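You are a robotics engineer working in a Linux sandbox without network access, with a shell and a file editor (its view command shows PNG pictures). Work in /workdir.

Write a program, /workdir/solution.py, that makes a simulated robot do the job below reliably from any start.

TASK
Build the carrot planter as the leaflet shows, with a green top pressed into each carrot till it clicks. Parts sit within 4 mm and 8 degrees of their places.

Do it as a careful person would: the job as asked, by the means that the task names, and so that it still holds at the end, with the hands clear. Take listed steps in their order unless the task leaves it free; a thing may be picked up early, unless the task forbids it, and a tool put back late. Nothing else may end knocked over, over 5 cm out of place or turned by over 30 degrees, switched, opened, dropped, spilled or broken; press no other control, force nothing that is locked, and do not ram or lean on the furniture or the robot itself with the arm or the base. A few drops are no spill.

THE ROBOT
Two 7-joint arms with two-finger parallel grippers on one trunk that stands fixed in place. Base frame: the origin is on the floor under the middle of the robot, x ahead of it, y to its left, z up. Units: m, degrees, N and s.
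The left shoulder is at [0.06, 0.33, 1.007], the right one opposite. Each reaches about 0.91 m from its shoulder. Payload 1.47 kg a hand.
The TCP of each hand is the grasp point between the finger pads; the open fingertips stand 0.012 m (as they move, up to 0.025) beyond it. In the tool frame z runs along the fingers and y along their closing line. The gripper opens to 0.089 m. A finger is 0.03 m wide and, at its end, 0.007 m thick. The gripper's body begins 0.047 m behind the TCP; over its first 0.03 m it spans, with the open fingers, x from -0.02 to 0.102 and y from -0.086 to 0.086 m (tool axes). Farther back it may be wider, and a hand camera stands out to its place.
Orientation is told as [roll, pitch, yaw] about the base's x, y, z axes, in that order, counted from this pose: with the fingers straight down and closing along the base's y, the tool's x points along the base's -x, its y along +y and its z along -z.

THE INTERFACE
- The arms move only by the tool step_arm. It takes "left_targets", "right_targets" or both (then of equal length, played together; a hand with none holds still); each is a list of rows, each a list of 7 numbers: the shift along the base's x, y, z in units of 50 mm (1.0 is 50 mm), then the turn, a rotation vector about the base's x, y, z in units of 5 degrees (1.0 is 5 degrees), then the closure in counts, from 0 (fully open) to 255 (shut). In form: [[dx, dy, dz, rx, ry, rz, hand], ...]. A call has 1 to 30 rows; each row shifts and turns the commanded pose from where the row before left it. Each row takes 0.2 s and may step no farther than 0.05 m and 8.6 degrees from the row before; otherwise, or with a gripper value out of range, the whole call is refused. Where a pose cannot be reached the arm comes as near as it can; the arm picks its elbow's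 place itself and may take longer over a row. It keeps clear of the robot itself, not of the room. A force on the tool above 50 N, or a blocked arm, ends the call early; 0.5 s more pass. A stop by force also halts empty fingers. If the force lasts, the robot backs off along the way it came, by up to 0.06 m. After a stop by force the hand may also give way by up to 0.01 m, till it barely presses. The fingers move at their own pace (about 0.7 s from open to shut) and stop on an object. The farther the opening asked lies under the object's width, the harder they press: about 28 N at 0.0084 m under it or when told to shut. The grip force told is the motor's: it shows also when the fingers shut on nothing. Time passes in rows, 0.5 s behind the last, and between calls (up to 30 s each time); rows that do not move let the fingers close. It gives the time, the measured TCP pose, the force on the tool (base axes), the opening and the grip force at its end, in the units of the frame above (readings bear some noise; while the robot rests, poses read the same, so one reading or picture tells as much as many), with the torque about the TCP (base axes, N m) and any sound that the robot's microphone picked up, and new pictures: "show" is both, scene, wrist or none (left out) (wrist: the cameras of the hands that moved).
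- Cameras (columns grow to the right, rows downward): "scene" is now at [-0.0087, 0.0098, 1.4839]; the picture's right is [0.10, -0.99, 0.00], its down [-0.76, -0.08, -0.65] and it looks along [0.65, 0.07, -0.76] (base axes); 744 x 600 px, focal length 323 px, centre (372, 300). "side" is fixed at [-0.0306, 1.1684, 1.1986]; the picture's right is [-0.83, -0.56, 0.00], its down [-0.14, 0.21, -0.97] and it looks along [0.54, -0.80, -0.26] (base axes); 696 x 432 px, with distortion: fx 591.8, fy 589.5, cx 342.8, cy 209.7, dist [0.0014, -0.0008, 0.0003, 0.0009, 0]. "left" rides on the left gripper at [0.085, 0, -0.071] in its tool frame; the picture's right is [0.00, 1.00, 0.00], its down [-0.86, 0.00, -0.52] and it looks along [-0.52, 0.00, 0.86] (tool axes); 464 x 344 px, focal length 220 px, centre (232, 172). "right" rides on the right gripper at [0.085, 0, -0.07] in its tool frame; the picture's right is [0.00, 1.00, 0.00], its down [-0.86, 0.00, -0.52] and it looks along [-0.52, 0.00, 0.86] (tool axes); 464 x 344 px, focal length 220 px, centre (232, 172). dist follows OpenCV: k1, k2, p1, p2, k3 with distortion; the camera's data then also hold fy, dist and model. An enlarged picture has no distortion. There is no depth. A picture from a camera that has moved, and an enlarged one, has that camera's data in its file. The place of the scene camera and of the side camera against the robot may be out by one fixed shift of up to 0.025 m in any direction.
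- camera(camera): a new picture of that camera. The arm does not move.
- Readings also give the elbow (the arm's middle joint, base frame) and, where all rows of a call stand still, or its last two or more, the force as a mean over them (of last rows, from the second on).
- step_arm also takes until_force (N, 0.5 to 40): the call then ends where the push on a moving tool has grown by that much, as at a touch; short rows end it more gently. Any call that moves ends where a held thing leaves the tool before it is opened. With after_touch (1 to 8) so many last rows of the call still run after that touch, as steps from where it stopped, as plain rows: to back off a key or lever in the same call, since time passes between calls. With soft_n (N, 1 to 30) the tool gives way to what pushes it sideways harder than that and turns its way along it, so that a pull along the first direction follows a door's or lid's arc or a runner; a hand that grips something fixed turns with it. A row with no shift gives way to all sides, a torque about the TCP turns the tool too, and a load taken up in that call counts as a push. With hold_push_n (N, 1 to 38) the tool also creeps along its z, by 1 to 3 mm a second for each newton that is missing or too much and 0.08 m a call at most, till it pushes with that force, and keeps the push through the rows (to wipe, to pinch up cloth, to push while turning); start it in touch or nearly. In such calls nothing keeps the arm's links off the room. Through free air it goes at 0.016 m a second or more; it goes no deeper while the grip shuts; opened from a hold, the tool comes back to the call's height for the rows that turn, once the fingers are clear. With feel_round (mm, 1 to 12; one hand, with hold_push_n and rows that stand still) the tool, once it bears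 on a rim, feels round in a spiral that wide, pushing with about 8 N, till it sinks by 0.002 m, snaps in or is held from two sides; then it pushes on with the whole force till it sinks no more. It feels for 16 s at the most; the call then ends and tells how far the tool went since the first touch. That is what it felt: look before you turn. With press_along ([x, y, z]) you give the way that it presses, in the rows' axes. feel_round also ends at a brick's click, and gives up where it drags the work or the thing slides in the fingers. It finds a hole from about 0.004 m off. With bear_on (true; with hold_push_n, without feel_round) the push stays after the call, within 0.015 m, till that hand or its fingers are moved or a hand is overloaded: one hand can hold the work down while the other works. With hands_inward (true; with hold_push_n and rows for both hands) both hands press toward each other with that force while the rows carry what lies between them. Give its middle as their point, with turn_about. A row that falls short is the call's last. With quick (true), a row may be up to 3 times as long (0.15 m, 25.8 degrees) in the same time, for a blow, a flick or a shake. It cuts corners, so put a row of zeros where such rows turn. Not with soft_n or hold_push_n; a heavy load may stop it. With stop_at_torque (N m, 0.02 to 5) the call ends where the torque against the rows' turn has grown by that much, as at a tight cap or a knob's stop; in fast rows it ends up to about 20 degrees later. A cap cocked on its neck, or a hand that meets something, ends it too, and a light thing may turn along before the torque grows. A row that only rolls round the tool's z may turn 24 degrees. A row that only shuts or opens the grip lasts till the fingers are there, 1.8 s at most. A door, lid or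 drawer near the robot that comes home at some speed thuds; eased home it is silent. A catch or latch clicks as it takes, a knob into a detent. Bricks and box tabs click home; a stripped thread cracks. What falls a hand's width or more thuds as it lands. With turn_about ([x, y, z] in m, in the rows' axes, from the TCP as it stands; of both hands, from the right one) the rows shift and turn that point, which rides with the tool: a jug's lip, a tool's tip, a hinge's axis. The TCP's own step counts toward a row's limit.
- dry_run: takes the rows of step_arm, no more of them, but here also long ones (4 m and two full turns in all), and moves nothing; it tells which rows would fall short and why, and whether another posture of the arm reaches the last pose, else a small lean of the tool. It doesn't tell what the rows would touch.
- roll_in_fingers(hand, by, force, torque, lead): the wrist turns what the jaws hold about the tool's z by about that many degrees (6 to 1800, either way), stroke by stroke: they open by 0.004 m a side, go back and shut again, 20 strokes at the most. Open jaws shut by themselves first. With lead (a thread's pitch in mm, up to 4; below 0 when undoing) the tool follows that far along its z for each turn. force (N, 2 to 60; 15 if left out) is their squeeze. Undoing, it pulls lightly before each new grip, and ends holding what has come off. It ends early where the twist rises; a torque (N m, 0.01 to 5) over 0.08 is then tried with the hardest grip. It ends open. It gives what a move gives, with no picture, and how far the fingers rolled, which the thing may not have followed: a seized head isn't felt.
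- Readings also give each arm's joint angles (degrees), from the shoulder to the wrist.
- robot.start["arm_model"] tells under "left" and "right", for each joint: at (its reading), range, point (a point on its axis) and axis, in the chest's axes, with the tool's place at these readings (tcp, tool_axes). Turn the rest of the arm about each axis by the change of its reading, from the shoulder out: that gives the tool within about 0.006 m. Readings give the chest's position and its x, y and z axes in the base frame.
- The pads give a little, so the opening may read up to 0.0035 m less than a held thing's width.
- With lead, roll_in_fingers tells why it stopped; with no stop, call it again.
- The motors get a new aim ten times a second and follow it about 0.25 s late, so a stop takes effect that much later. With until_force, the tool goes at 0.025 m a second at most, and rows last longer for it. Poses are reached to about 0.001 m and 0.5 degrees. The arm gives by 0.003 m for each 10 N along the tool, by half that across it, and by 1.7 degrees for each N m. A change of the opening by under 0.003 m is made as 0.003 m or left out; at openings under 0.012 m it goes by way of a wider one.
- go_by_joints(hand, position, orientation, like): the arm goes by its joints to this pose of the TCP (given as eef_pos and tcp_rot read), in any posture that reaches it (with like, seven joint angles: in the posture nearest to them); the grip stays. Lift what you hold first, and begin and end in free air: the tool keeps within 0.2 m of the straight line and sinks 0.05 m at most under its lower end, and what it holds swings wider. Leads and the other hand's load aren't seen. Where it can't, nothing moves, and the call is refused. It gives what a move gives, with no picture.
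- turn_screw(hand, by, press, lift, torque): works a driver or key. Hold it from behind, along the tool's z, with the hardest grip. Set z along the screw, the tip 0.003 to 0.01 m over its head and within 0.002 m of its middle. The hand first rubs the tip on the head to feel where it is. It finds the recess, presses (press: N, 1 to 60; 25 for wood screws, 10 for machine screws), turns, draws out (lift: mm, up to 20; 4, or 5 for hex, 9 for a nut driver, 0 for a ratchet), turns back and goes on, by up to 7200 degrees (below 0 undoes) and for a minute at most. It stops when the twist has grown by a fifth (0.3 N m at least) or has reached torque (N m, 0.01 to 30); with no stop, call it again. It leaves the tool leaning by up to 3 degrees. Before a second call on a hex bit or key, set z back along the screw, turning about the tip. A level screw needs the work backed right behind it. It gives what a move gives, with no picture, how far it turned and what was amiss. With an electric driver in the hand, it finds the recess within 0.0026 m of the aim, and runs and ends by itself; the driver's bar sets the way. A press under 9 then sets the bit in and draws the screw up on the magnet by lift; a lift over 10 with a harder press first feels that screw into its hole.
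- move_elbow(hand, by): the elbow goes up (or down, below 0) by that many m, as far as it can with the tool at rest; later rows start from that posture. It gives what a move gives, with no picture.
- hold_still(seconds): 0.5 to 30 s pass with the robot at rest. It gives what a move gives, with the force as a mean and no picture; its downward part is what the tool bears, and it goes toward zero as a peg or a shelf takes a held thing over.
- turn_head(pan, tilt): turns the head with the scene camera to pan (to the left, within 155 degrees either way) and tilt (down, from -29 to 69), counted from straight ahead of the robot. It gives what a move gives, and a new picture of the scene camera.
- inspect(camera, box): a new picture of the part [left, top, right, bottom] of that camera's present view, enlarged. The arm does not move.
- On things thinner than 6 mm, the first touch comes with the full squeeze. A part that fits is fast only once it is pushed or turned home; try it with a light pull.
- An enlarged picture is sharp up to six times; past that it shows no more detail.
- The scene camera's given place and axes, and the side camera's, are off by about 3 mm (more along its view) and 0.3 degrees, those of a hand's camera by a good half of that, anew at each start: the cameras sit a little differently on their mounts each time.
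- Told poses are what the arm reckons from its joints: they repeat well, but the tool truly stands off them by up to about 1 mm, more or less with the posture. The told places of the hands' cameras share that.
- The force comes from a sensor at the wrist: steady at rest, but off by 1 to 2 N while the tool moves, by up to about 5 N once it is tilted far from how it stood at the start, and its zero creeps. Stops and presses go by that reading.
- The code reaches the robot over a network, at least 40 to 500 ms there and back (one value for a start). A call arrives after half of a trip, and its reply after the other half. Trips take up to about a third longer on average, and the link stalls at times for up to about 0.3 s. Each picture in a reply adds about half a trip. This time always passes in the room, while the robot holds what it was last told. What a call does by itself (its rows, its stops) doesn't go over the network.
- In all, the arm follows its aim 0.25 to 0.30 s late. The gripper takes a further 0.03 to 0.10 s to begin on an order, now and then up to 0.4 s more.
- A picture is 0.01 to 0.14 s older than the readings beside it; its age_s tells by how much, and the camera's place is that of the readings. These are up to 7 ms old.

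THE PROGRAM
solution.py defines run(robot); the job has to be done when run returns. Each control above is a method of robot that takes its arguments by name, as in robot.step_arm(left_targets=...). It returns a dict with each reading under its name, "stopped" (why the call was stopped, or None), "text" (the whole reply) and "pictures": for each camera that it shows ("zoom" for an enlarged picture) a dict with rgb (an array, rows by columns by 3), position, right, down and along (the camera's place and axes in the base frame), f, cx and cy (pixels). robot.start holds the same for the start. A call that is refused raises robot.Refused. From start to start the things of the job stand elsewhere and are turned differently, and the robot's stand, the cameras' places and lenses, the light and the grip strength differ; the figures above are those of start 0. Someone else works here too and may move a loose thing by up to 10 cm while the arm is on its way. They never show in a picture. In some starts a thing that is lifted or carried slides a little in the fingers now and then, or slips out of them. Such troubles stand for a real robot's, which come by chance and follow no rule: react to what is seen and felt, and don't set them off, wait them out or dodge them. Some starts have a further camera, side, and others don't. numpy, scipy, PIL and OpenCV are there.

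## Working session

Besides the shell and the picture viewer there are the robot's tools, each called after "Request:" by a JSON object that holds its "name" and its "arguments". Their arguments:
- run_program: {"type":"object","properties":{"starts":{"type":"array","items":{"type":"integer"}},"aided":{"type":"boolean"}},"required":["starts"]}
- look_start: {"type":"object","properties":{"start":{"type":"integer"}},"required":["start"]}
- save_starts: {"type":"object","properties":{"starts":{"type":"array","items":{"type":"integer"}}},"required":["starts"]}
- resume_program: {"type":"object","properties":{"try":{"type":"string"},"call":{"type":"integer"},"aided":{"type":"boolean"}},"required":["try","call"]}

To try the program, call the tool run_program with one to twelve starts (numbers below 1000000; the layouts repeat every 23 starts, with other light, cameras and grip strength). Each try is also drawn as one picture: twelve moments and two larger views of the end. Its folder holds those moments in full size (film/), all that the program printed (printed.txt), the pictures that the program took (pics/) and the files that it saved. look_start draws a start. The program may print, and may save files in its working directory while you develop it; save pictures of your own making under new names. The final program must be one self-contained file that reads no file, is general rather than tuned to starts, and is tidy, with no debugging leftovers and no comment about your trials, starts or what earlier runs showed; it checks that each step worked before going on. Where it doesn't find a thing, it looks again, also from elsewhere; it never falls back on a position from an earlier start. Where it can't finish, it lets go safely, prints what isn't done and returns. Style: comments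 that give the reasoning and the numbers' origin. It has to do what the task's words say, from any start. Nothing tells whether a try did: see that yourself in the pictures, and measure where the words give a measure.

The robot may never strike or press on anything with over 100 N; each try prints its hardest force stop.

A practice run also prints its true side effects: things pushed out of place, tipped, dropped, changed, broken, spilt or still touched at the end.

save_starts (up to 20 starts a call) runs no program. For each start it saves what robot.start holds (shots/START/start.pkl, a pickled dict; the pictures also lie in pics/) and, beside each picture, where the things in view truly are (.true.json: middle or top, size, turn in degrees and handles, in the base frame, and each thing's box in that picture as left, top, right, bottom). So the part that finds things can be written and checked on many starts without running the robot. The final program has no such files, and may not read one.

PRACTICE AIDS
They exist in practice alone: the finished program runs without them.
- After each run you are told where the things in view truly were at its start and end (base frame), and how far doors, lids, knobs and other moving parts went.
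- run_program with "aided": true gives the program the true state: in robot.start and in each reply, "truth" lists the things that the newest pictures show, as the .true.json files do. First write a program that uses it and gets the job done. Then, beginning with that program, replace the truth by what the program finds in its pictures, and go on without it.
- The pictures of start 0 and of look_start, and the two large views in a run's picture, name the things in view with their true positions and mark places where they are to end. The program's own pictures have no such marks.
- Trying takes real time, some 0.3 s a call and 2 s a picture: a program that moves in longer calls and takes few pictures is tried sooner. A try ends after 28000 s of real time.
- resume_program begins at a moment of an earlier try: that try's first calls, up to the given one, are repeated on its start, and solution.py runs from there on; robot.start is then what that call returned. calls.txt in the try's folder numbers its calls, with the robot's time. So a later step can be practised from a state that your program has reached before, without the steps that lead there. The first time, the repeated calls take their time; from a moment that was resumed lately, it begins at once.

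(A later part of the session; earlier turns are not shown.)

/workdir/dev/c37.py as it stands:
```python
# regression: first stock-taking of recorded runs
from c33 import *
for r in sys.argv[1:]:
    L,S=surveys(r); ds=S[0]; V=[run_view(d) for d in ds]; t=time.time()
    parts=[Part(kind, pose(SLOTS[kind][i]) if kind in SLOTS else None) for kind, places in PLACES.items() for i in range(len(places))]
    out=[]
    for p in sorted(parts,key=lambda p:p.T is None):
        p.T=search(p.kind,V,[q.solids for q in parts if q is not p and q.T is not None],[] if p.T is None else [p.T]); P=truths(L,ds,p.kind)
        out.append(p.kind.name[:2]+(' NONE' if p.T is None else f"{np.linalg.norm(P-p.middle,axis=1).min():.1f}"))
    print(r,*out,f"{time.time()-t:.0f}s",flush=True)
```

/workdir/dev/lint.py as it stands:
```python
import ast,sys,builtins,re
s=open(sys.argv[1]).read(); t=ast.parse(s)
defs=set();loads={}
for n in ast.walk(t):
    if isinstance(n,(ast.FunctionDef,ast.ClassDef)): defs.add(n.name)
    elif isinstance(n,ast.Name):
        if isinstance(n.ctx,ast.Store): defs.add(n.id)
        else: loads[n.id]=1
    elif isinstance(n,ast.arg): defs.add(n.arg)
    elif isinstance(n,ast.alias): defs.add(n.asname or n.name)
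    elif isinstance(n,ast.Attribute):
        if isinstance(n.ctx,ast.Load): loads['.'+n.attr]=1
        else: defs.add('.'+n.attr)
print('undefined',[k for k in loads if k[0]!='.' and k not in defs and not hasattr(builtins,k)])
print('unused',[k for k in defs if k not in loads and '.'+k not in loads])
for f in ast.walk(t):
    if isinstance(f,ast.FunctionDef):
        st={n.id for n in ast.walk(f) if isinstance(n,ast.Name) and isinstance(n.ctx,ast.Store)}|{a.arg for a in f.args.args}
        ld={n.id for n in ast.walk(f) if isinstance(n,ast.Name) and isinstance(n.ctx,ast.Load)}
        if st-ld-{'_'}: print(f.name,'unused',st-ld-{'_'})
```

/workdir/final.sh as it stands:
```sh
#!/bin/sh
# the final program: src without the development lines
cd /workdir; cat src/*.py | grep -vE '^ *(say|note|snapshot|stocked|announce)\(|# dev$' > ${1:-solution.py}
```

```bash
cd /workdir/dev && (timeout 560 python c37.py $(ls ../runs | grep -E "^033") > /tmp/a.txt 2>&1 & timeout 560 python c37.py $(ls ../runs | grep -E "^037") > /tmp/b.txt 2>&1; wait); cat /tmp/a.txt /tmp/b.txt | sed 's/_start/./'
```

```text
033.69 si1.5 si1.5 en1.6 en2.0 so2.2 si2.5 ca1.4 ca1.8 ca1.3 ca2.3 ca2.2 to0.9 to1.5 to1.1 to2.2 to1.2 35s
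033.72 si1.0 si1.1 en1.0 en1.0 so1.3 si0.7 ca1.0 ca1.0 ca1.4 ca1.2 ca1.0 to1.0 to1.1 to1.0 to1.2 to2.5 33s
033.73 si1.0 si1.1 en0.7 en0.4 so0.9 si1.6 ca0.8 ca0.3 ca1.1 ca0.7 ca0.4 to1.2 to1.4 to0.9 to0.9 to0.8 35s
033.75 si0.9 si0.6 en0.8 en1.2 so0.2 si1.0 ca0.3 ca0.5 ca0.7 ca0.4 ca0.5 to0.6 to0.7 to0.9 to0.6 to0.3 31s
033.76 si1.0 si0.9 en0.7 en1.1 so1.3 si1.0 ca0.5 ca0.7 ca0.2 ca0.9 ca0.5 to1.2 to0.9 to1.3 to1.7 to1.1 36s
033.77 si1.2 si1.0 en1.1 en0.8 so1.0 si1.5 ca0.7 ca1.1 ca1.2 ca1.1 ca1.1 to1.2 to0.9 to1.3 to1.0 to0.8 34s
033.78 si1.2 si0.8 en1.1 en0.6 so0.9 si1.1 ca1.3 ca1.1 ca0.8 ca1.0 ca0.5 to0.3 to1.4 to1.4 to1.2 to0.8 34s
033.79 si0.5 si0.4 en0.8 en0.8 so0.5 si0.8 ca1.0 ca1.2 ca1.2 ca1.2 ca0.5 to0.5 to0.5 to0.7 to1.1 to0.6 34s
033.80 si0.9 si1.3 en0.5 en0.6 so1.0 si0.6 ca0.8 ca0.3 ca0.5 ca0.9 ca0.4 to1.1 to0.7 to0.7 to1.2 to1.1 35s
033.81 si0.8 si1.0 en0.4 en0.3 so1.2 si1.3 ca0.5 ca0.8 ca0.5 ca0.8 ca0.4 to1.2 to1.5 to1.7 to1.6 to0.5 35s
033.93 si0.7 si0.5 en0.8 en1.3 so0.9 si1.8 ca0.9 ca1.7 ca1.0 ca0.6 ca0.6 to1.6 to2.0 to1.9 to1.8 to3.1 36s
033.94 si0.5 si0.6 en0.4 en0.7 so1.0 si0.6 ca0.6 ca0.4 ca0.7 ca0.7 ca0.3 to1.1 to1.0 to0.8 to0.5 to1.0 38s
037.13 si1.0 si1.4 en0.8 en1.0 so1.6 si1.2 ca1.6 ca1.4 ca2.3 ca0.7 ca1.7 to1.6 to2.1 to1.9 to1.9 to1.6 37s
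037.22 si1.3 si1.1 en0.8 en0.9 so1.2 si0.5 ca1.1 ca0.5 ca1.0 ca1.1 ca1.4 to0.9 to1.2 to1.4 to1.6 to0.8 35s
037.36 si0.7 si0.9 en0.8 en0.5 so1.1 si0.5 ca1.0 ca0.8 ca0.4 ca0.6 ca1.1 to1.1 to1.2 to1.2 to1.2 to0.6 35s
037.37 si1.4 si1.4 en1.1 en1.0 so1.8 si2.2 ca1.4 ca1.2 ca0.9 ca1.5 ca NONE to1.4 to1.5 to1.4 to1.3 to0.4 39s
037.38 si1.6 si1.8 en1.3 en0.9 so1.2 si1.8 ca1.4 ca0.8 ca1.0 ca1.4 ca0.9 to1.2 to1.7 to1.6 to0.3 to1.1 32s
037.39 si1.1 si1.2 en0.8 en1.1 so1.0 si1.2 ca0.8 ca1.6 ca0.9 ca1.5 ca1.1 to1.4 to1.2 to1.5 to1.6 to1.2 35s
037.40 si0.8 si1.4 en0.9 en1.4 so1.6 si0.9 ca1.4 ca1.8 ca1.3 ca1.6 ca1.8 to1.6 to1.5 to1.6 to1.4 to1.4 36s
037.41 si0.8 si1.4 en0.9 en0.4 so0.9 si0.9 ca0.8 ca0.7 ca0.5 ca0.2 ca0.9 to0.9 to0.8 to1.2 to0.9 to0.8 35s
037.42 si1.0 si1.0 en1.1 en1.2 so1.4 si0.9 ca0.9 ca0.7 ca0.8 ca1.1 ca0.5 to1.0 to0.4 to0.4 to2.1 to0.7 32s
037.43 si0.3 si0.8 en0.8 en0.2 so0.3 si0.6 ca0.6 ca0.8 ca0.5 ca0.7 ca0.7 to1.0 to0.6 to0.4 to0.9 to1.1 29s
037.44 si0.5 si0.7 en1.0 en1.1 so0.4 si0.6 ca0.9 ca1.2 ca0.8 ca0.6 ca1.0 to0.5 to0.9 to1.3 to0.5 to0.6 35s
037.45 si1.0 si2.0 en0.8 en1.0 so0.6 si1.6 ca0.6 ca1.0 ca0.5 ca0.4 ca0.8 to0.9 to1.6 to0.5 to1.1 to1.0 35s
```

```bash
cd /workdir && ./final.sh && python dev/lint.py solution.py; awk 'length>120' solution.py | wc -l; wc -l solution.py; cp solution.py dev/final_057.py
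```

```text
undefined ['setback', 'refusal']
unused ['run', '_']
white unused {'g'}
shade unused {'g'}
0
2304 solution.py
```

Request:
{"name": "run_program", "arguments": {"starts": [136,137,138,139,140,141,142,143,144,145,146,147]}}

```text
start 136: the program ran to its end; ended at 1199 s after 853 calls; force stops 0; side effects: none; picture: runs/057_start136/film.png
truly, at the start (base frame, m): long side panel middle [0.536, -0.036, 0.775], turned -88.0 degrees; short end panel middle [0.488, 0.212, 0.775], turned -88.0 degrees; long side panel middle [0.49, -0.038, 0.775], turned -88.0 degrees; short end panel middle [0.485, 0.292, 0.775], turned -88.0 degrees; soil board middle [0.426, -0.04, 0.764], turned -88.0 degrees; wooden carrot middle [0.514, 0.132, 0.76], turned -97.0 degrees; wooden carrot middle [0.472, 0.345, 0.76], turned -104.0 degrees; wooden carrot middle [0.528, 0.46, 0.752], turned -42.0 degrees; wooden carrot middle [0.388, 0.175, 0.76], turned 155.0 degrees; wooden carrot middle [0.423, 0.274, 0.76], turned -173.0 degrees; garden sign middle [0.685, -0.32, 0.811], turned -88.0 degrees; carrot top middle [0.64, -0.314, 0.754], turned -54.0 degrees; carrot top middle [0.755, -0.27, 0.746], turned 16.0 degrees; carrot top middle [0.72, -0.34, 0.754], turned 167.0 degrees; carrot top middle [0.637, -0.386, 0.754], turned -4.0 degrees; carrot top middle [0.483, -0.293, 0.754], turned 156.0 degrees
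truly, at the end (base frame, m): long side panel middle [0.601, -0.014, 0.791], turned -88.0 degrees; short end panel middle [0.633, -0.135, 0.791], turned -177.0 degrees; long side panel middle [0.654, -0.011, 0.791], turned -88.0 degrees; short end panel middle [0.622, 0.11, 0.791], turned 2.0 degrees; soil board middle [0.628, -0.012, 0.822], turned 92.0 degrees; wooden carrot middle [0.626, 0.029, 0.806], turned -12.0 degrees; wooden carrot middle [0.624, 0.071, 0.806], turned -5.0 degrees; wooden carrot middle [0.628, -0.013, 0.806], turned -29.0 degrees; wooden carrot middle [0.631, -0.096, 0.806], turned -131.0 degrees; wooden carrot middle [0.629, -0.055, 0.806], turned 58.0 degrees; garden sign middle [0.634, -0.18, 0.827], turned -88.0 degrees; carrot top middle [0.624, 0.072, 0.876], turned 92.0 degrees; carrot top middle [0.628, -0.012, 0.876], turned 92.0 degrees; carrot top middle [0.631, -0.096, 0.876], turned 92.0 degrees; carrot top middle [0.626, 0.029, 0.876], turned 92.0 degrees; carrot top middle [0.63, -0.054, 0.876], turned 92.0 degrees
Setback: the carrot has left the fingers
The planter is built.

start 137: the program ran to its end; ended at 1092 s after 729 calls; force stops 0; side effects: none; picture: runs/057_start137/film.png
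truly, at the start (base frame, m): long side panel middle [0.627, -0.07, 0.775], turned -93.0 degrees; short end panel middle [0.604, 0.182, 0.775], turned -93.0 degrees; long side panel middle [0.582, -0.067, 0.775], turned -93.0 degrees; short end panel middle [0.609, 0.262, 0.775], turned -93.0 degrees; soil board middle [0.518, -0.064, 0.764], turned -93.0 degrees; wooden carrot middle [0.51, 0.186, 0.76], turned 41.0 degrees; wooden carrot middle [0.586, 0.125, 0.76], turned -83.0 degrees; wooden carrot middle [0.534, 0.292, 0.76], turned 91.0 degrees; wooden carrot middle [0.668, 0.142, 0.76], turned -121.0 degrees; wooden carrot middle [0.633, 0.318, 0.76], turned -91.0 degrees; garden sign middle [0.748, -0.367, 0.811], turned -93.0 degrees; carrot top middle [0.706, -0.445, 0.754], turned -97.0 degrees; carrot top middle [0.547, -0.37, 0.754], turned 144.0 degrees; carrot top middle [0.808, -0.396, 0.748], turned 103.0 degrees; carrot top middle [0.816, -0.338, 0.749], turned -88.0 degrees; carrot top middle [0.7, -0.381, 0.754], turned -179.0 degrees
truly, at the end (base frame, m): long side panel middle [0.747, -0.057, 0.791], turned -93.0 degrees; short end panel middle [0.727, 0.068, 0.791], turned -3.0 degrees; long side panel middle [0.695, -0.054, 0.791], turned 87.0 degrees; short end panel middle [0.713, -0.178, 0.791], turned 176.0 degrees; soil board middle [0.721, -0.055, 0.822], turned -93.0 degrees; wooden carrot middle [0.726, 0.028, 0.806], turned 16.0 degrees; wooden carrot middle [0.721, -0.055, 0.806], turned 159.0 degrees; wooden carrot middle [0.718, -0.097, 0.806], turned 89.0 degrees; wooden carrot middle [0.723, -0.013, 0.806], turned 84.0 degrees; wooden carrot middle [0.716, -0.139, 0.806], turned 120.0 degrees; garden sign middle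 [0.711, -0.221, 0.827], turned -93.0 degrees; carrot top middle [0.723, -0.013, 0.876], turned 87.0 degrees; carrot top middle [0.726, 0.029, 0.876], turned 87.0 degrees; carrot top middle [0.716, -0.139, 0.876], turned 87.0 degrees; carrot top middle [0.718, -0.097, 0.876], turned 87.0 degrees; carrot top middle [0.721, -0.055, 0.876], turned 87.0 degrees
The planter is built.

start 138: the program ran to its end; ended at 1648 s after 833 calls; force stops 0; side effects: none; picture: runs/057_start138/film.png
truly, at the start (base frame, m): long side panel middle [0.595, 0.117, 0.775], turned -90.0 degrees; short end panel middle [0.557, 0.367, 0.775], turned -90.0 degrees; long side panel middle [0.549, 0.117, 0.775], turned -90.0 degrees; short end panel middle [0.557, 0.447, 0.775], turned -90.0 degrees; soil board middle [0.485, 0.117, 0.764], turned -90.0 degrees; wooden carrot middle [0.702, 0.521, 0.76], turned -88.0 degrees; wooden carrot middle [0.844, 0.441, 0.752], turned -107.0 degrees; wooden carrot middle [0.476, 0.391, 0.76], turned 122.0 degrees; wooden carrot middle [0.477, 0.339, 0.76], turned 127.0 degrees; wooden carrot middle [0.587, 0.283, 0.76], turned 45.0 degrees; garden sign middle [0.731, -0.173, 0.811], turned -90.0 degrees; carrot top middle [0.767, -0.125, 0.753], turned 151.0 degrees; carrot top middle [0.687, -0.188, 0.754], turned -114.0 degrees; carrot top middle [0.758, -0.241, 0.754], turned -156.0 degrees; carrot top middle [0.537, -0.127, 0.754], turned -34.0 degrees; carrot top middle [0.535, -0.257, 0.754], turned -139.0 degrees
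truly, at the end (base frame, m): long side panel middle [0.713, 0.136, 0.791], turned -90.0 degrees; short end panel middle [0.687, 0.26, 0.791], turned 0.0 degrees; long side panel middle [0.661, 0.137, 0.791], turned -90.0 degrees; short end panel middle [0.686, 0.013, 0.791], turned 0.0 degrees; soil board middle [0.687, 0.136, 0.822], turned 90.0 degrees; wooden carrot middle [0.687, 0.22, 0.806], turned -16.0 degrees; wooden carrot middle [0.687, 0.178, 0.806], turned -124.0 degrees; wooden carrot middle [0.687, 0.053, 0.806], turned 102.0 degrees; wooden carrot middle [0.687, 0.095, 0.806], turned 10.0 degrees; wooden carrot middle [0.687, 0.136, 0.806], turned 33.0 degrees; garden sign middle [0.687, -0.03, 0.827], turned -90.0 degrees; carrot top middle [0.687, 0.22, 0.876], turned 90.0 degrees; carrot top middle [0.687, 0.136, 0.876], turned 90.0 degrees; carrot top middle [0.687, 0.178, 0.876], turned 90.0 degrees; carrot top middle [0.687, 0.094, 0.876], turned 90.0 degrees; carrot top middle [0.687, 0.052, 0.876], turned 90.0 degrees
Setback: the top is not where it was
The planter is built.

start 139: the program ran to its end; ended at 1552 s after 804 calls; force stops 0; side effects: none; picture: runs/057_start139/film.png
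truly, at the start (base frame, m): long side panel middle [0.593, -0.004, 0.775], turned -89.0 degrees; short end panel middle [0.55, 0.245, 0.775], turned -89.0 degrees; long side panel middle [0.547, -0.005, 0.775], turned -89.0 degrees; short end panel middle [0.549, 0.325, 0.775], turned -89.0 degrees; soil board middle [0.483, -0.006, 0.764], turned -89.0 degrees; wooden carrot middle [0.866, 0.388, 0.752], turned -27.0 degrees; wooden carrot middle [0.496, 0.389, 0.76], turned 127.0 degrees; wooden carrot middle [0.585, 0.362, 0.76], turned -2.0 degrees; wooden carrot middle [0.497, 0.183, 0.76], turned -73.0 degrees; wooden carrot middle [0.8, 0.213, 0.752], turned -21.0 degrees; garden sign middle [0.736, -0.291, 0.811], turned -89.0 degrees; carrot top middle [0.684, -0.349, 0.754], turned 25.0 degrees; carrot top middle [0.782, -0.261, 0.75], turned -36.0 degrees; carrot top middle [0.79, -0.32, 0.75], turned -86.0 degrees; carrot top middle [0.702, -0.303, 0.754], turned -27.0 degrees; carrot top middle [0.54, -0.311, 0.754], turned -177.0 degrees
truly, at the end (base frame, m): long side panel middle [0.711, 0.019, 0.791], turned -89.0 degrees; short end panel middle [0.683, 0.14, 0.791], turned 1.0 degrees; long side panel middle [0.659, 0.017, 0.791], turned -89.0 degrees; short end panel middle [0.688, -0.106, 0.791], turned -179.0 degrees; soil board middle [0.686, 0.017, 0.822], turned -89.0 degrees; wooden carrot middle [0.683, 0.101, 0.806], turned 140.0 degrees; wooden carrot middle [0.685, 0.018, 0.806], turned 118.0 degrees; wooden carrot middle [0.684, 0.059, 0.806], turned 76.0 degrees; wooden carrot middle [0.687, -0.024, 0.806], turned 172.0 degrees; wooden carrot middle [0.687, -0.066, 0.806], turned -19.0 degrees; garden sign middle [0.689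, -0.15, 0.827], turned -89.0 degrees; carrot top middle [0.683, 0.101, 0.876], turned 91.0 degrees; carrot top middle [0.684, 0.059, 0.876], turned 91.0 degrees; carrot top middle [0.687, -0.024, 0.876], turned 91.0 degrees; carrot top middle [0.687, -0.066, 0.876], turned 91.0 degrees; carrot top middle [0.686, 0.017, 0.876], turned 91.0 degrees
The planter is built.

start 140: the program ran to its end; ended at 1452 s after 911 calls; force stops 0; side effects: none; picture: runs/057_start140/film.png
truly, at the start (base frame, m): long side panel middle [0.624, 0.126, 0.775], turned -87.0 degrees; short end panel middle [0.572, 0.374, 0.775], turned -87.0 degrees; long side panel middle [0.578, 0.124, 0.775], turned -87.0 degrees; short end panel middle [0.568, 0.454, 0.775], turned -87.0 degrees; soil board middle [0.514, 0.12, 0.764], turned -87.0 degrees; wooden carrot middle [0.464, 0.29, 0.76], turned 48.0 degrees; wooden carrot middle [0.469, 0.416, 0.76], turned -85.0 degrees; wooden carrot middle [0.483, 0.476, 0.76], turned -122.0 degrees; wooden carrot middle [0.61, 0.376, 0.76], turned 165.0 degrees; wooden carrot middle [0.603, 0.65, 0.752], turned 80.0 degrees; garden sign middle [0.776, -0.156, 0.811], turned -87.0 degrees; carrot top middle [0.828, -0.144, 0.75], turned -119.0 degrees; carrot top middle [0.589, -0.203, 0.754], turned -14.0 degrees; carrot top middle [0.857, -0.215, 0.746], turned 123.0 degrees; carrot top middle [0.725, -0.217, 0.754], turned 166.0 degrees; carrot top middle [0.581, -0.136, 0.754], turned -20.0 degrees
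truly, at the end (base frame, m): long side panel middle [0.741, 0.153, 0.791], turned -87.0 degrees; short end panel middle [0.708, 0.273, 0.791], turned 3.0 degrees; long side panel middle [0.689, 0.149, 0.791], turned -87.0 degrees; short end panel middle [0.721, 0.028, 0.791], turned -177.0 degrees; soil board middle [0.715, 0.151, 0.822], turned -87.0 degrees; wooden carrot middle [0.715, 0.15, 0.806], turned 15.0 degrees; wooden carrot middle [0.713, 0.193, 0.806], turned 54.0 degrees; wooden carrot middle [0.719, 0.067, 0.806], turned 70.0 degrees; wooden carrot middle [0.71, 0.235, 0.806], turned 125.0 degrees; wooden carrot middle [0.717, 0.109, 0.806], turned -138.0 degrees; garden sign middle [0.726, -0.015, 0.828], turned -87.0 degrees; carrot top middle [0.71, 0.235, 0.876], turned 93.0 degrees; carrot top middle [0.717, 0.109, 0.876], turned 93.0 degrees; carrot top middle [0.713, 0.193, 0.876], turned 93.0 degrees; carrot top middle [0.715, 0.15, 0.876], turned 93.0 degrees; carrot top middle [0.719, 0.067, 0.876], turned 93.0 degrees
Setback: the carrot has left the fingers
Setback: the carrot has left the fingers
Setback: the top has left the fingers
The planter is built.

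start 141: the program ran to its end; ended at 1426 s after 925 calls; force stops 0; side effects: none; picture: runs/057_start141/film.png
truly, at the start (base frame, m): long side panel middle [0.514, 0.038, 0.775], turned -96.0 degrees; short end panel middle [0.501, 0.291, 0.775], turned -96.0 degrees; long side panel middle [0.468, 0.043, 0.775], turned -96.0 degrees; short end panel middle [0.509, 0.37, 0.775], turned -96.0 degrees; soil board middle [0.404, 0.049, 0.764], turned -96.0 degrees; wooden carrot middle [0.538, 0.229, 0.76], turned 6.0 degrees; wooden carrot middle [0.438, 0.412, 0.76], turned -151.0 degrees; wooden carrot middle [0.47, 0.352, 0.76], turned -28.0 degrees; wooden carrot middle [0.57, 0.273, 0.798], turned -85.0 degrees; wooden carrot middle [0.684, 0.545, 0.752], turned -67.0 degrees; garden sign middle [0.621, -0.264, 0.811], turned -96.0 degrees; carrot top middle [0.427, -0.232, 0.754], turned 161.0 degrees; carrot top middle [0.562, -0.327, 0.754], turned 151.0 degrees; carrot top middle [0.652, -0.345, 0.752], turned -33.0 degrees; carrot top middle [0.577, -0.258, 0.754], turned -40.0 degrees; carrot top middle [0.675, -0.225, 0.749], turned 168.0 degrees
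truly, at the end (base frame, m): long side panel middle [0.633, 0.046, 0.791], turned -96.0 degrees; short end panel middle [0.62, 0.171, 0.791], turned -6.0 degrees; long side panel middle [0.582, 0.051, 0.791], turned -96.0 degrees; short end panel middle [0.595, -0.074, 0.791], turned -6.0 degrees; soil board middle [0.608, 0.048, 0.822], turned -96.0 degrees; wooden carrot middle [0.616, 0.132, 0.806], turned -59.0 degrees; wooden carrot middle [0.608, 0.048, 0.806], turned 28.0 degrees; wooden carrot middle [0.599, -0.035, 0.806], turned -17.0 degrees; wooden carrot middle [0.604, 0.006, 0.806], turned 63.0 degrees; wooden carrot middle [0.612, 0.091, 0.806], turned -119.0 degrees; garden sign middle [0.59, -0.117, 0.827], turned -96.0 degrees; carrot top middle [0.608, 0.048, 0.876], turned 84.0 degrees; carrot top middle [0.612, 0.09, 0.876], turned 84.0 degrees; carrot top middle [0.604, 0.006, 0.876], turned 84.0 degrees; carrot top middle [0.616, 0.132, 0.876], turned 84.0 degrees; carrot top middle [0.599, -0.035, 0.876], turned 84.0 degrees
Setback: the carrot has left the fingers
Setback: the jaws haven't closed well on the top
The planter is built.

start 142: the program ran to its end; ended at 1655 s after 1037 calls; force stops 0; side effects: none; picture: runs/057_start142/film.png
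truly, at the start (base frame, m): long side panel middle [0.603, 0.065, 0.775], turned -95.0 degrees; short end panel middle [0.589, 0.317, 0.775], turned -95.0 degrees; long side panel middle [0.557, 0.069, 0.775], turned -95.0 degrees; short end panel middle [0.596, 0.397, 0.775], turned -95.0 degrees; soil board middle [0.494, 0.075, 0.764], turned -95.0 degrees; wooden carrot middle [0.743, 0.566, 0.752], turned -50.0 degrees; wooden carrot middle [0.502, 0.405, 0.76], turned -81.0 degrees; wooden carrot middle [0.657, 0.436, 0.76], turned -8.0 degrees; wooden carrot middle [0.472, 0.288, 0.76], turned 38.0 degrees; wooden carrot middle [0.796, 0.291, 0.76], turned 176.0 degrees; garden sign middle [0.713, -0.237, 0.811], turned -95.0 degrees; carrot top middle [0.671, -0.215, 0.754], turned 19.0 degrees; carrot top middle [0.653, -0.31, 0.754], turned 130.0 degrees; carrot top middle [0.694, -0.304, 0.754], turned 140.0 degrees; carrot top middle [0.755, -0.254, 0.75], turned -27.0 degrees; carrot top middle [0.503, -0.263, 0.754], turned -103.0 degrees
truly, at the end (base frame, m): long side panel middle [0.723, 0.074, 0.791], turned -95.0 degrees; short end panel middle [0.709, 0.199, 0.791], turned -6.0 degrees; long side panel middle [0.671, 0.079, 0.791], turned 85.0 degrees; short end panel middle [0.686, -0.046, 0.791], turned -5.0 degrees; soil board middle [0.697, 0.075, 0.822], turned 85.0 degrees; wooden carrot middle [0.697, 0.076, 0.806], turned -106.0 degrees; wooden carrot middle [0.693, 0.034, 0.806], turned -164.0 degrees; wooden carrot middle [0.701, 0.117, 0.806], turned -3.0 degrees; wooden carrot middle [0.689, -0.007, 0.806], turned 112.0 degrees; wooden carrot middle [0.704, 0.16, 0.806], turned 97.0 degrees; garden sign middle [0.681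, -0.09, 0.827], turned -95.0 degrees; carrot top middle [0.701, 0.117, 0.876], turned 85.0 degrees; carrot top middle [0.697, 0.076, 0.876], turned 85.0 degrees; carrot top middle [0.693, 0.034, 0.876], turned 85.0 degrees; carrot top middle [0.705, 0.16, 0.876], turned 85.0 degrees; carrot top middle [0.689, -0.007, 0.876], turned 85.0 degrees
Setback: the carrot has left the fingers
Setback: the carrot has left the fingers
Setback: the top has left the fingers
The planter is built.

start 143: the program ran to its end; ended at 1210 s after 800 calls; force stops 0; side effects: none; picture: runs/057_start143/film.png
truly, at the start (base frame, m): long side panel middle [0.563, 0.07, 0.775], turned -95.0 degrees; short end panel middle [0.551, 0.322, 0.775], turned -95.0 degrees; long side panel middle [0.517, 0.074, 0.775], turned -95.0 degrees; short end panel middle [0.556, 0.415, 0.78], turned -95.0 degrees; soil board middle [0.454, 0.079, 0.764], turned -95.0 degrees; wooden carrot middle [0.519, 0.354, 0.766], turned -71.0 degrees; wooden carrot middle [0.643, 0.488, 0.757], turned 167.0 degrees; wooden carrot middle [0.614, 0.348, 0.76], turned -18.0 degrees; wooden carrot middle [0.829, 0.357, 0.752], turned 130.0 degrees; wooden carrot middle [0.458, 0.347, 0.76], turned -72.0 degrees; garden sign middle [0.674, -0.231, 0.811], turned -95.0 degrees; carrot top middle [0.62, -0.316, 0.754], turned 120.0 degrees; carrot top middle [0.717, -0.205, 0.752], turned -100.0 degrees; carrot top middle [0.629, -0.181, 0.754], turned -18.0 degrees; carrot top middle [0.628, -0.236, 0.754], turned -25.0 degrees; carrot top middle [0.718, -0.296, 0.751], turned 33.0 degrees
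truly, at the end (base frame, m): long side panel middle [0.683, 0.079, 0.791], turned -95.0 degrees; short end panel middle [0.646, -0.041, 0.791], turned -5.0 degrees; long side panel middle [0.631, 0.083, 0.791], turned -95.0 degrees; short end panel middle [0.667, 0.204, 0.791], turned 175.0 degrees; soil board middle [0.657, 0.08, 0.822], turned -95.0 degrees; wooden carrot middle [0.649, -0.002, 0.806], turned -114.0 degrees; wooden carrot middle [0.657, 0.081, 0.806], turned 58.0 degrees; wooden carrot middle [0.664, 0.165, 0.806], turned -52.0 degrees; wooden carrot middle [0.661, 0.123, 0.806], turned -63.0 degrees; wooden carrot middle [0.653, 0.039, 0.806], turned 28.0 degrees; garden sign middle [0.642, -0.085, 0.827], turned -95.0 degrees; carrot top middle [0.649, -0.003, 0.876], turned 85.0 degrees; carrot top middle [0.653, 0.039, 0.876], turned 85.0 degrees; carrot top middle [0.661, 0.123, 0.876], turned 85.0 degrees; carrot top middle [0.664, 0.165, 0.876], turned 85.0 degrees; carrot top middle [0.657, 0.081, 0.876], turned 85.0 degrees
The planter is built.

start 144: the program ran to its end; ended at 1250 s after 748 calls; force stops 0; side effects: none; picture: runs/057_start144/film.png
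truly, at the start (base frame, m): long side panel middle [0.509, -0.001, 0.775], turned -83.0 degrees; short end panel middle [0.441, 0.243, 0.775], turned -83.0 degrees; long side panel middle [0.464, -0.006, 0.775], turned -83.0 degrees; short end panel middle [0.432, 0.322, 0.775], turned -83.0 degrees; soil board middle [0.4, -0.014, 0.764], turned -83.0 degrees; wooden carrot middle [0.364, 0.359, 0.76], turned -64.0 degrees; wooden carrot middle [0.536, 0.523, 0.752], turned 53.0 degrees; wooden carrot middle [0.491, 0.245, 0.76], turned 34.0 degrees; wooden carrot middle [0.417, 0.168, 0.76], turned -149.0 degrees; wooden carrot middle [0.368, 0.161, 0.76], turned -127.0 degrees; garden sign middle [0.68, -0.272, 0.811], turned -83.0 degrees; carrot top middle [0.642, -0.288, 0.754], turned -9.0 degrees; carrot top middle [0.645, -0.235, 0.754], turned -65.0 degrees; carrot top middle [0.734, -0.218, 0.748], turned 59.0 degrees; carrot top middle [0.525, -0.276, 0.78], turned -83.0 degrees; carrot top middle [0.705, -0.345, 0.754], turned 45.0 degrees
truly, at the end (base frame, m): long side panel middle [0.624, 0.033, 0.791], turned -83.0 degrees; short end panel middle [0.614, -0.092, 0.791], turned -173.0 degrees; long side panel middle [0.572, 0.028, 0.791], turned -83.0 degrees; short end panel middle [0.584, 0.152, 0.791], turned 7.0 degrees; soil board middle [0.599, 0.03, 0.822], turned -83.0 degrees; wooden carrot middle [0.593, 0.072, 0.806], turned 3.0 degrees; wooden carrot middle [0.603, -0.011, 0.806], turned -77.0 degrees; wooden carrot middle [0.588, 0.113, 0.806], turned -7.0 degrees; wooden carrot middle [0.598, 0.03, 0.806], turned 91.0 degrees; wooden carrot middle [0.608, -0.053, 0.806], turned 170.0 degrees; garden sign middle [0.619,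 -0.135, 0.827], turned -82.0 degrees; carrot top middle [0.588, 0.114, 0.876], turned 97.0 degrees; carrot top middle [0.593, 0.072, 0.876], turned 97.0 degrees; carrot top middle [0.599, 0.03, 0.876], turned 97.0 degrees; carrot top middle [0.604, -0.012, 0.876], turned 97.0 degrees; carrot top middle [0.609, -0.054, 0.876], turned 97.0 degrees
The planter is built.

start 145: the program ran to its end; ended at 1539 s after 905 calls; force stops 0; side effects: none; picture: runs/057_start145/film.png
truly, at the start (base frame, m): long side panel middle [0.536, 0.027, 0.775], turned -90.0 degrees; short end panel middle [0.497, 0.277, 0.775], turned -90.0 degrees; long side panel middle [0.49, 0.027, 0.775], turned -90.0 degrees; short end panel middle [0.497, 0.357, 0.775], turned -90.0 degrees; soil board middle [0.426, 0.027, 0.764], turned -90.0 degrees; wooden carrot middle [0.691, 0.461, 0.752], turned 67.0 degrees; wooden carrot middle [0.541, 0.331, 0.76], turned 18.0 degrees; wooden carrot middle [0.801, 0.311, 0.752], turned -51.0 degrees; wooden carrot middle [0.408, 0.26, 0.76], turned -12.0 degrees; wooden carrot middle [0.529, 0.452, 0.757], turned -10.0 degrees; garden sign middle [0.673, -0.263, 0.811], turned -90.0 degrees; carrot top middle [0.624, -0.215, 0.754], turned -154.0 degrees; carrot top middle [0.63, -0.261, 0.754], turned 51.0 degrees; carrot top middle [0.75, -0.266, 0.746], turned 105.0 degrees; carrot top middle [0.709, -0.324, 0.754], turned -4.0 degrees; carrot top middle [0.481, -0.265, 0.754], turned 180.0 degrees
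truly, at the end (base frame, m): long side panel middle [0.653, 0.047, 0.791], turned -90.0 degrees; short end panel middle [0.627, 0.17, 0.791], turned 0.0 degrees; long side panel middle [0.601, 0.047, 0.791], turned -90.0 degrees; short end panel middle [0.628, -0.076, 0.791], turned -180.0 degrees; soil board middle [0.628, 0.047, 0.822], turned 90.0 degrees; wooden carrot middle [0.628, -0.037, 0.806], turned 110.0 degrees; wooden carrot middle [0.627, 0.131, 0.806], turned -10.0 degrees; wooden carrot middle [0.627, 0.089, 0.806], turned -121.0 degrees; wooden carrot middle [0.628, 0.048, 0.806], turned -20.0 degrees; wooden carrot middle [0.628, 0.006, 0.806], turned 94.0 degrees; garden sign middle [0.628, -0.12, 0.827], turned -90.0 degrees; carrot top middle [0.627, 0.089, 0.876], turned 90.0 degrees; carrot top middle [0.627, 0.131, 0.876], turned 90.0 degrees; carrot top middle [0.628, 0.005, 0.876], turned 90.0 degrees; carrot top middle [0.628, -0.037, 0.876], turned 90.0 degrees; carrot top middle [0.628, 0.047, 0.876], turned 90.0 degrees
Setback: the end panel has left the fingers
Setback: the end panel has left the fingers
Setback: the top is not where it was
Setback: the top has left the fingers
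The planter is built.

start 146: the program ran to its end; ended at 1449 s after 793 calls; force stops 0; side effects: none; picture: runs/057_start146/film.png
truly, at the start (base frame, m): long side panel middle [0.493, -0.079, 0.775], turned -96.0 degrees; short end panel middle [0.48, 0.173, 0.775], turned -96.0 degrees; long side panel middle [0.447, -0.075, 0.775], turned -96.0 degrees; short end panel middle [0.487, 0.253, 0.775], turned -96.0 degrees; soil board middle [0.384, -0.069, 0.764], turned -96.0 degrees; wooden carrot middle [0.392, 0.136, 0.76], turned -156.0 degrees; wooden carrot middle [0.528, 0.195, 0.76], turned 156.0 degrees; wooden carrot middle [0.73, 0.277, 0.754], turned 132.0 degrees; wooden carrot middle [0.726, 0.22, 0.754], turned -49.0 degrees; wooden carrot middle [0.445, 0.222, 0.76], turned -23.0 degrees; garden sign middle [0.601, -0.381, 0.811], turned -96.0 degrees; carrot top middle [0.407, -0.348, 0.754], turned -49.0 degrees; carrot top middle [0.652, -0.466, 0.746], turned -13.0 degrees; carrot top middle [0.634, -0.422, 0.752], turned 78.0 degrees; carrot top middle [0.565, -0.343, 0.754], turned -71.0 degrees; carrot top middle [0.551, -0.462, 0.754], turned 120.0 degrees
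truly, at the end (base frame, m): long side panel middle [0.613, -0.07, 0.791], turned -96.0 degrees; short end panel middle [0.599, 0.055, 0.791], turned 174.0 degrees; long side panel middle [0.561, -0.066, 0.791], turned -96.0 degrees; short end panel middle [0.574, -0.191, 0.791], turned 174.0 degrees; soil board middle [0.587, -0.068, 0.822], turned -96.0 degrees; wooden carrot middle [0.595, 0.015, 0.806], turned 116.0 degrees; wooden carrot middle [0.578, -0.152, 0.806], turned -175.0 degrees; wooden carrot middle [0.587, -0.068, 0.806], turned 130.0 degrees; wooden carrot middle [0.583, -0.11, 0.806], turned -5.0 degrees; wooden carrot middle [0.591, -0.026, 0.806], turned -33.0 degrees; garden sign middle [0.57, -0.234, 0.827], turned -96.0 degrees; carrot top middle [0.596, 0.016, 0.876], turned 85.0 degrees; carrot top middle [0.583, -0.11, 0.876], turned 84.0 degrees; carrot top middle [0.587, -0.068, 0.876], turned 84.0 degrees; carrot top middle [0.578, -0.152, 0.876], turned 84.0 degrees; carrot top middle [0.591, -0.026, 0.876], turned 84.0 degrees
Setback: the carrot has left the fingers
Setback: the jaws haven't closed well on the top
The planter is built.

start 147: the program ran to its end; ended at 1292 s after 783 calls; force stops 0; side effects: none; picture: runs/057_start147/film.png
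truly, at the start (base frame, m): long side panel middle [0.608, -0.093, 0.775], turned -96.0 degrees; short end panel middle [0.596, 0.159, 0.775], turned -96.0 degrees; long side panel middle [0.563, -0.088, 0.775], turned -96.0 degrees; short end panel middle [0.604, 0.239, 0.775], turned -96.0 degrees; soil board middle [0.499, -0.082, 0.764], turned -96.0 degrees; wooden carrot middle [0.56, 0.286, 0.76], turned -157.0 degrees; wooden carrot middle [0.631, 0.222, 0.76], turned 12.0 degrees; wooden carrot middle [0.482, 0.148, 0.76], turned 104.0 degrees; wooden carrot middle [0.666, 0.179, 0.76], turned -12.0 degrees; wooden carrot middle [0.654, 0.386, 0.752], turned 120.0 degrees; garden sign middle [0.715, -0.396, 0.811], turned -96.0 degrees; carrot top middle [0.63, -0.342, 0.78], turned -96.0 degrees; carrot top middle [0.671, -0.407, 0.754], turned -165.0 degrees; carrot top middle [0.618, -0.461, 0.78], turned -96.0 degrees; carrot top middle [0.765, -0.351, 0.751], turned 143.0 degrees; carrot top middle [0.67, -0.454, 0.754], turned -54.0 degrees
truly, at the end (base frame, m): long side panel middle [0.728, -0.085, 0.791], turned -96.0 degrees; short end panel middle [0.715, 0.04, 0.791], turned 174.0 degrees; long side panel middle [0.676, -0.079, 0.791], turned -96.0 degrees; short end panel middle [0.69, -0.205, 0.791], turned 174.0 degrees; soil board middle [0.703, -0.082, 0.822], turned 84.0 degrees; wooden carrot middle [0.703, -0.082, 0.806], turned 106.0 degrees; wooden carrot middle [0.698, -0.124, 0.806], turned -137.0 degrees; wooden carrot middle [0.711, 0.002, 0.806], turned 85.0 degrees; wooden carrot middle [0.693, -0.166, 0.806], turned -108.0 degrees; wooden carrot middle [0.706, -0.041, 0.806], turned 92.0 degrees; garden sign middle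 [0.685, -0.249, 0.827], turned -96.0 degrees; carrot top middle [0.711, 0.002, 0.876], turned -96.0 degrees; carrot top middle [0.698, -0.124, 0.876], turned 84.0 degrees; carrot top middle [0.706, -0.041, 0.876], turned -96.0 degrees; carrot top middle [0.693, -0.165, 0.876], turned 84.0 degrees; carrot top middle [0.703, -0.082, 0.876], turned 84.0 degrees
The planter is built.
```

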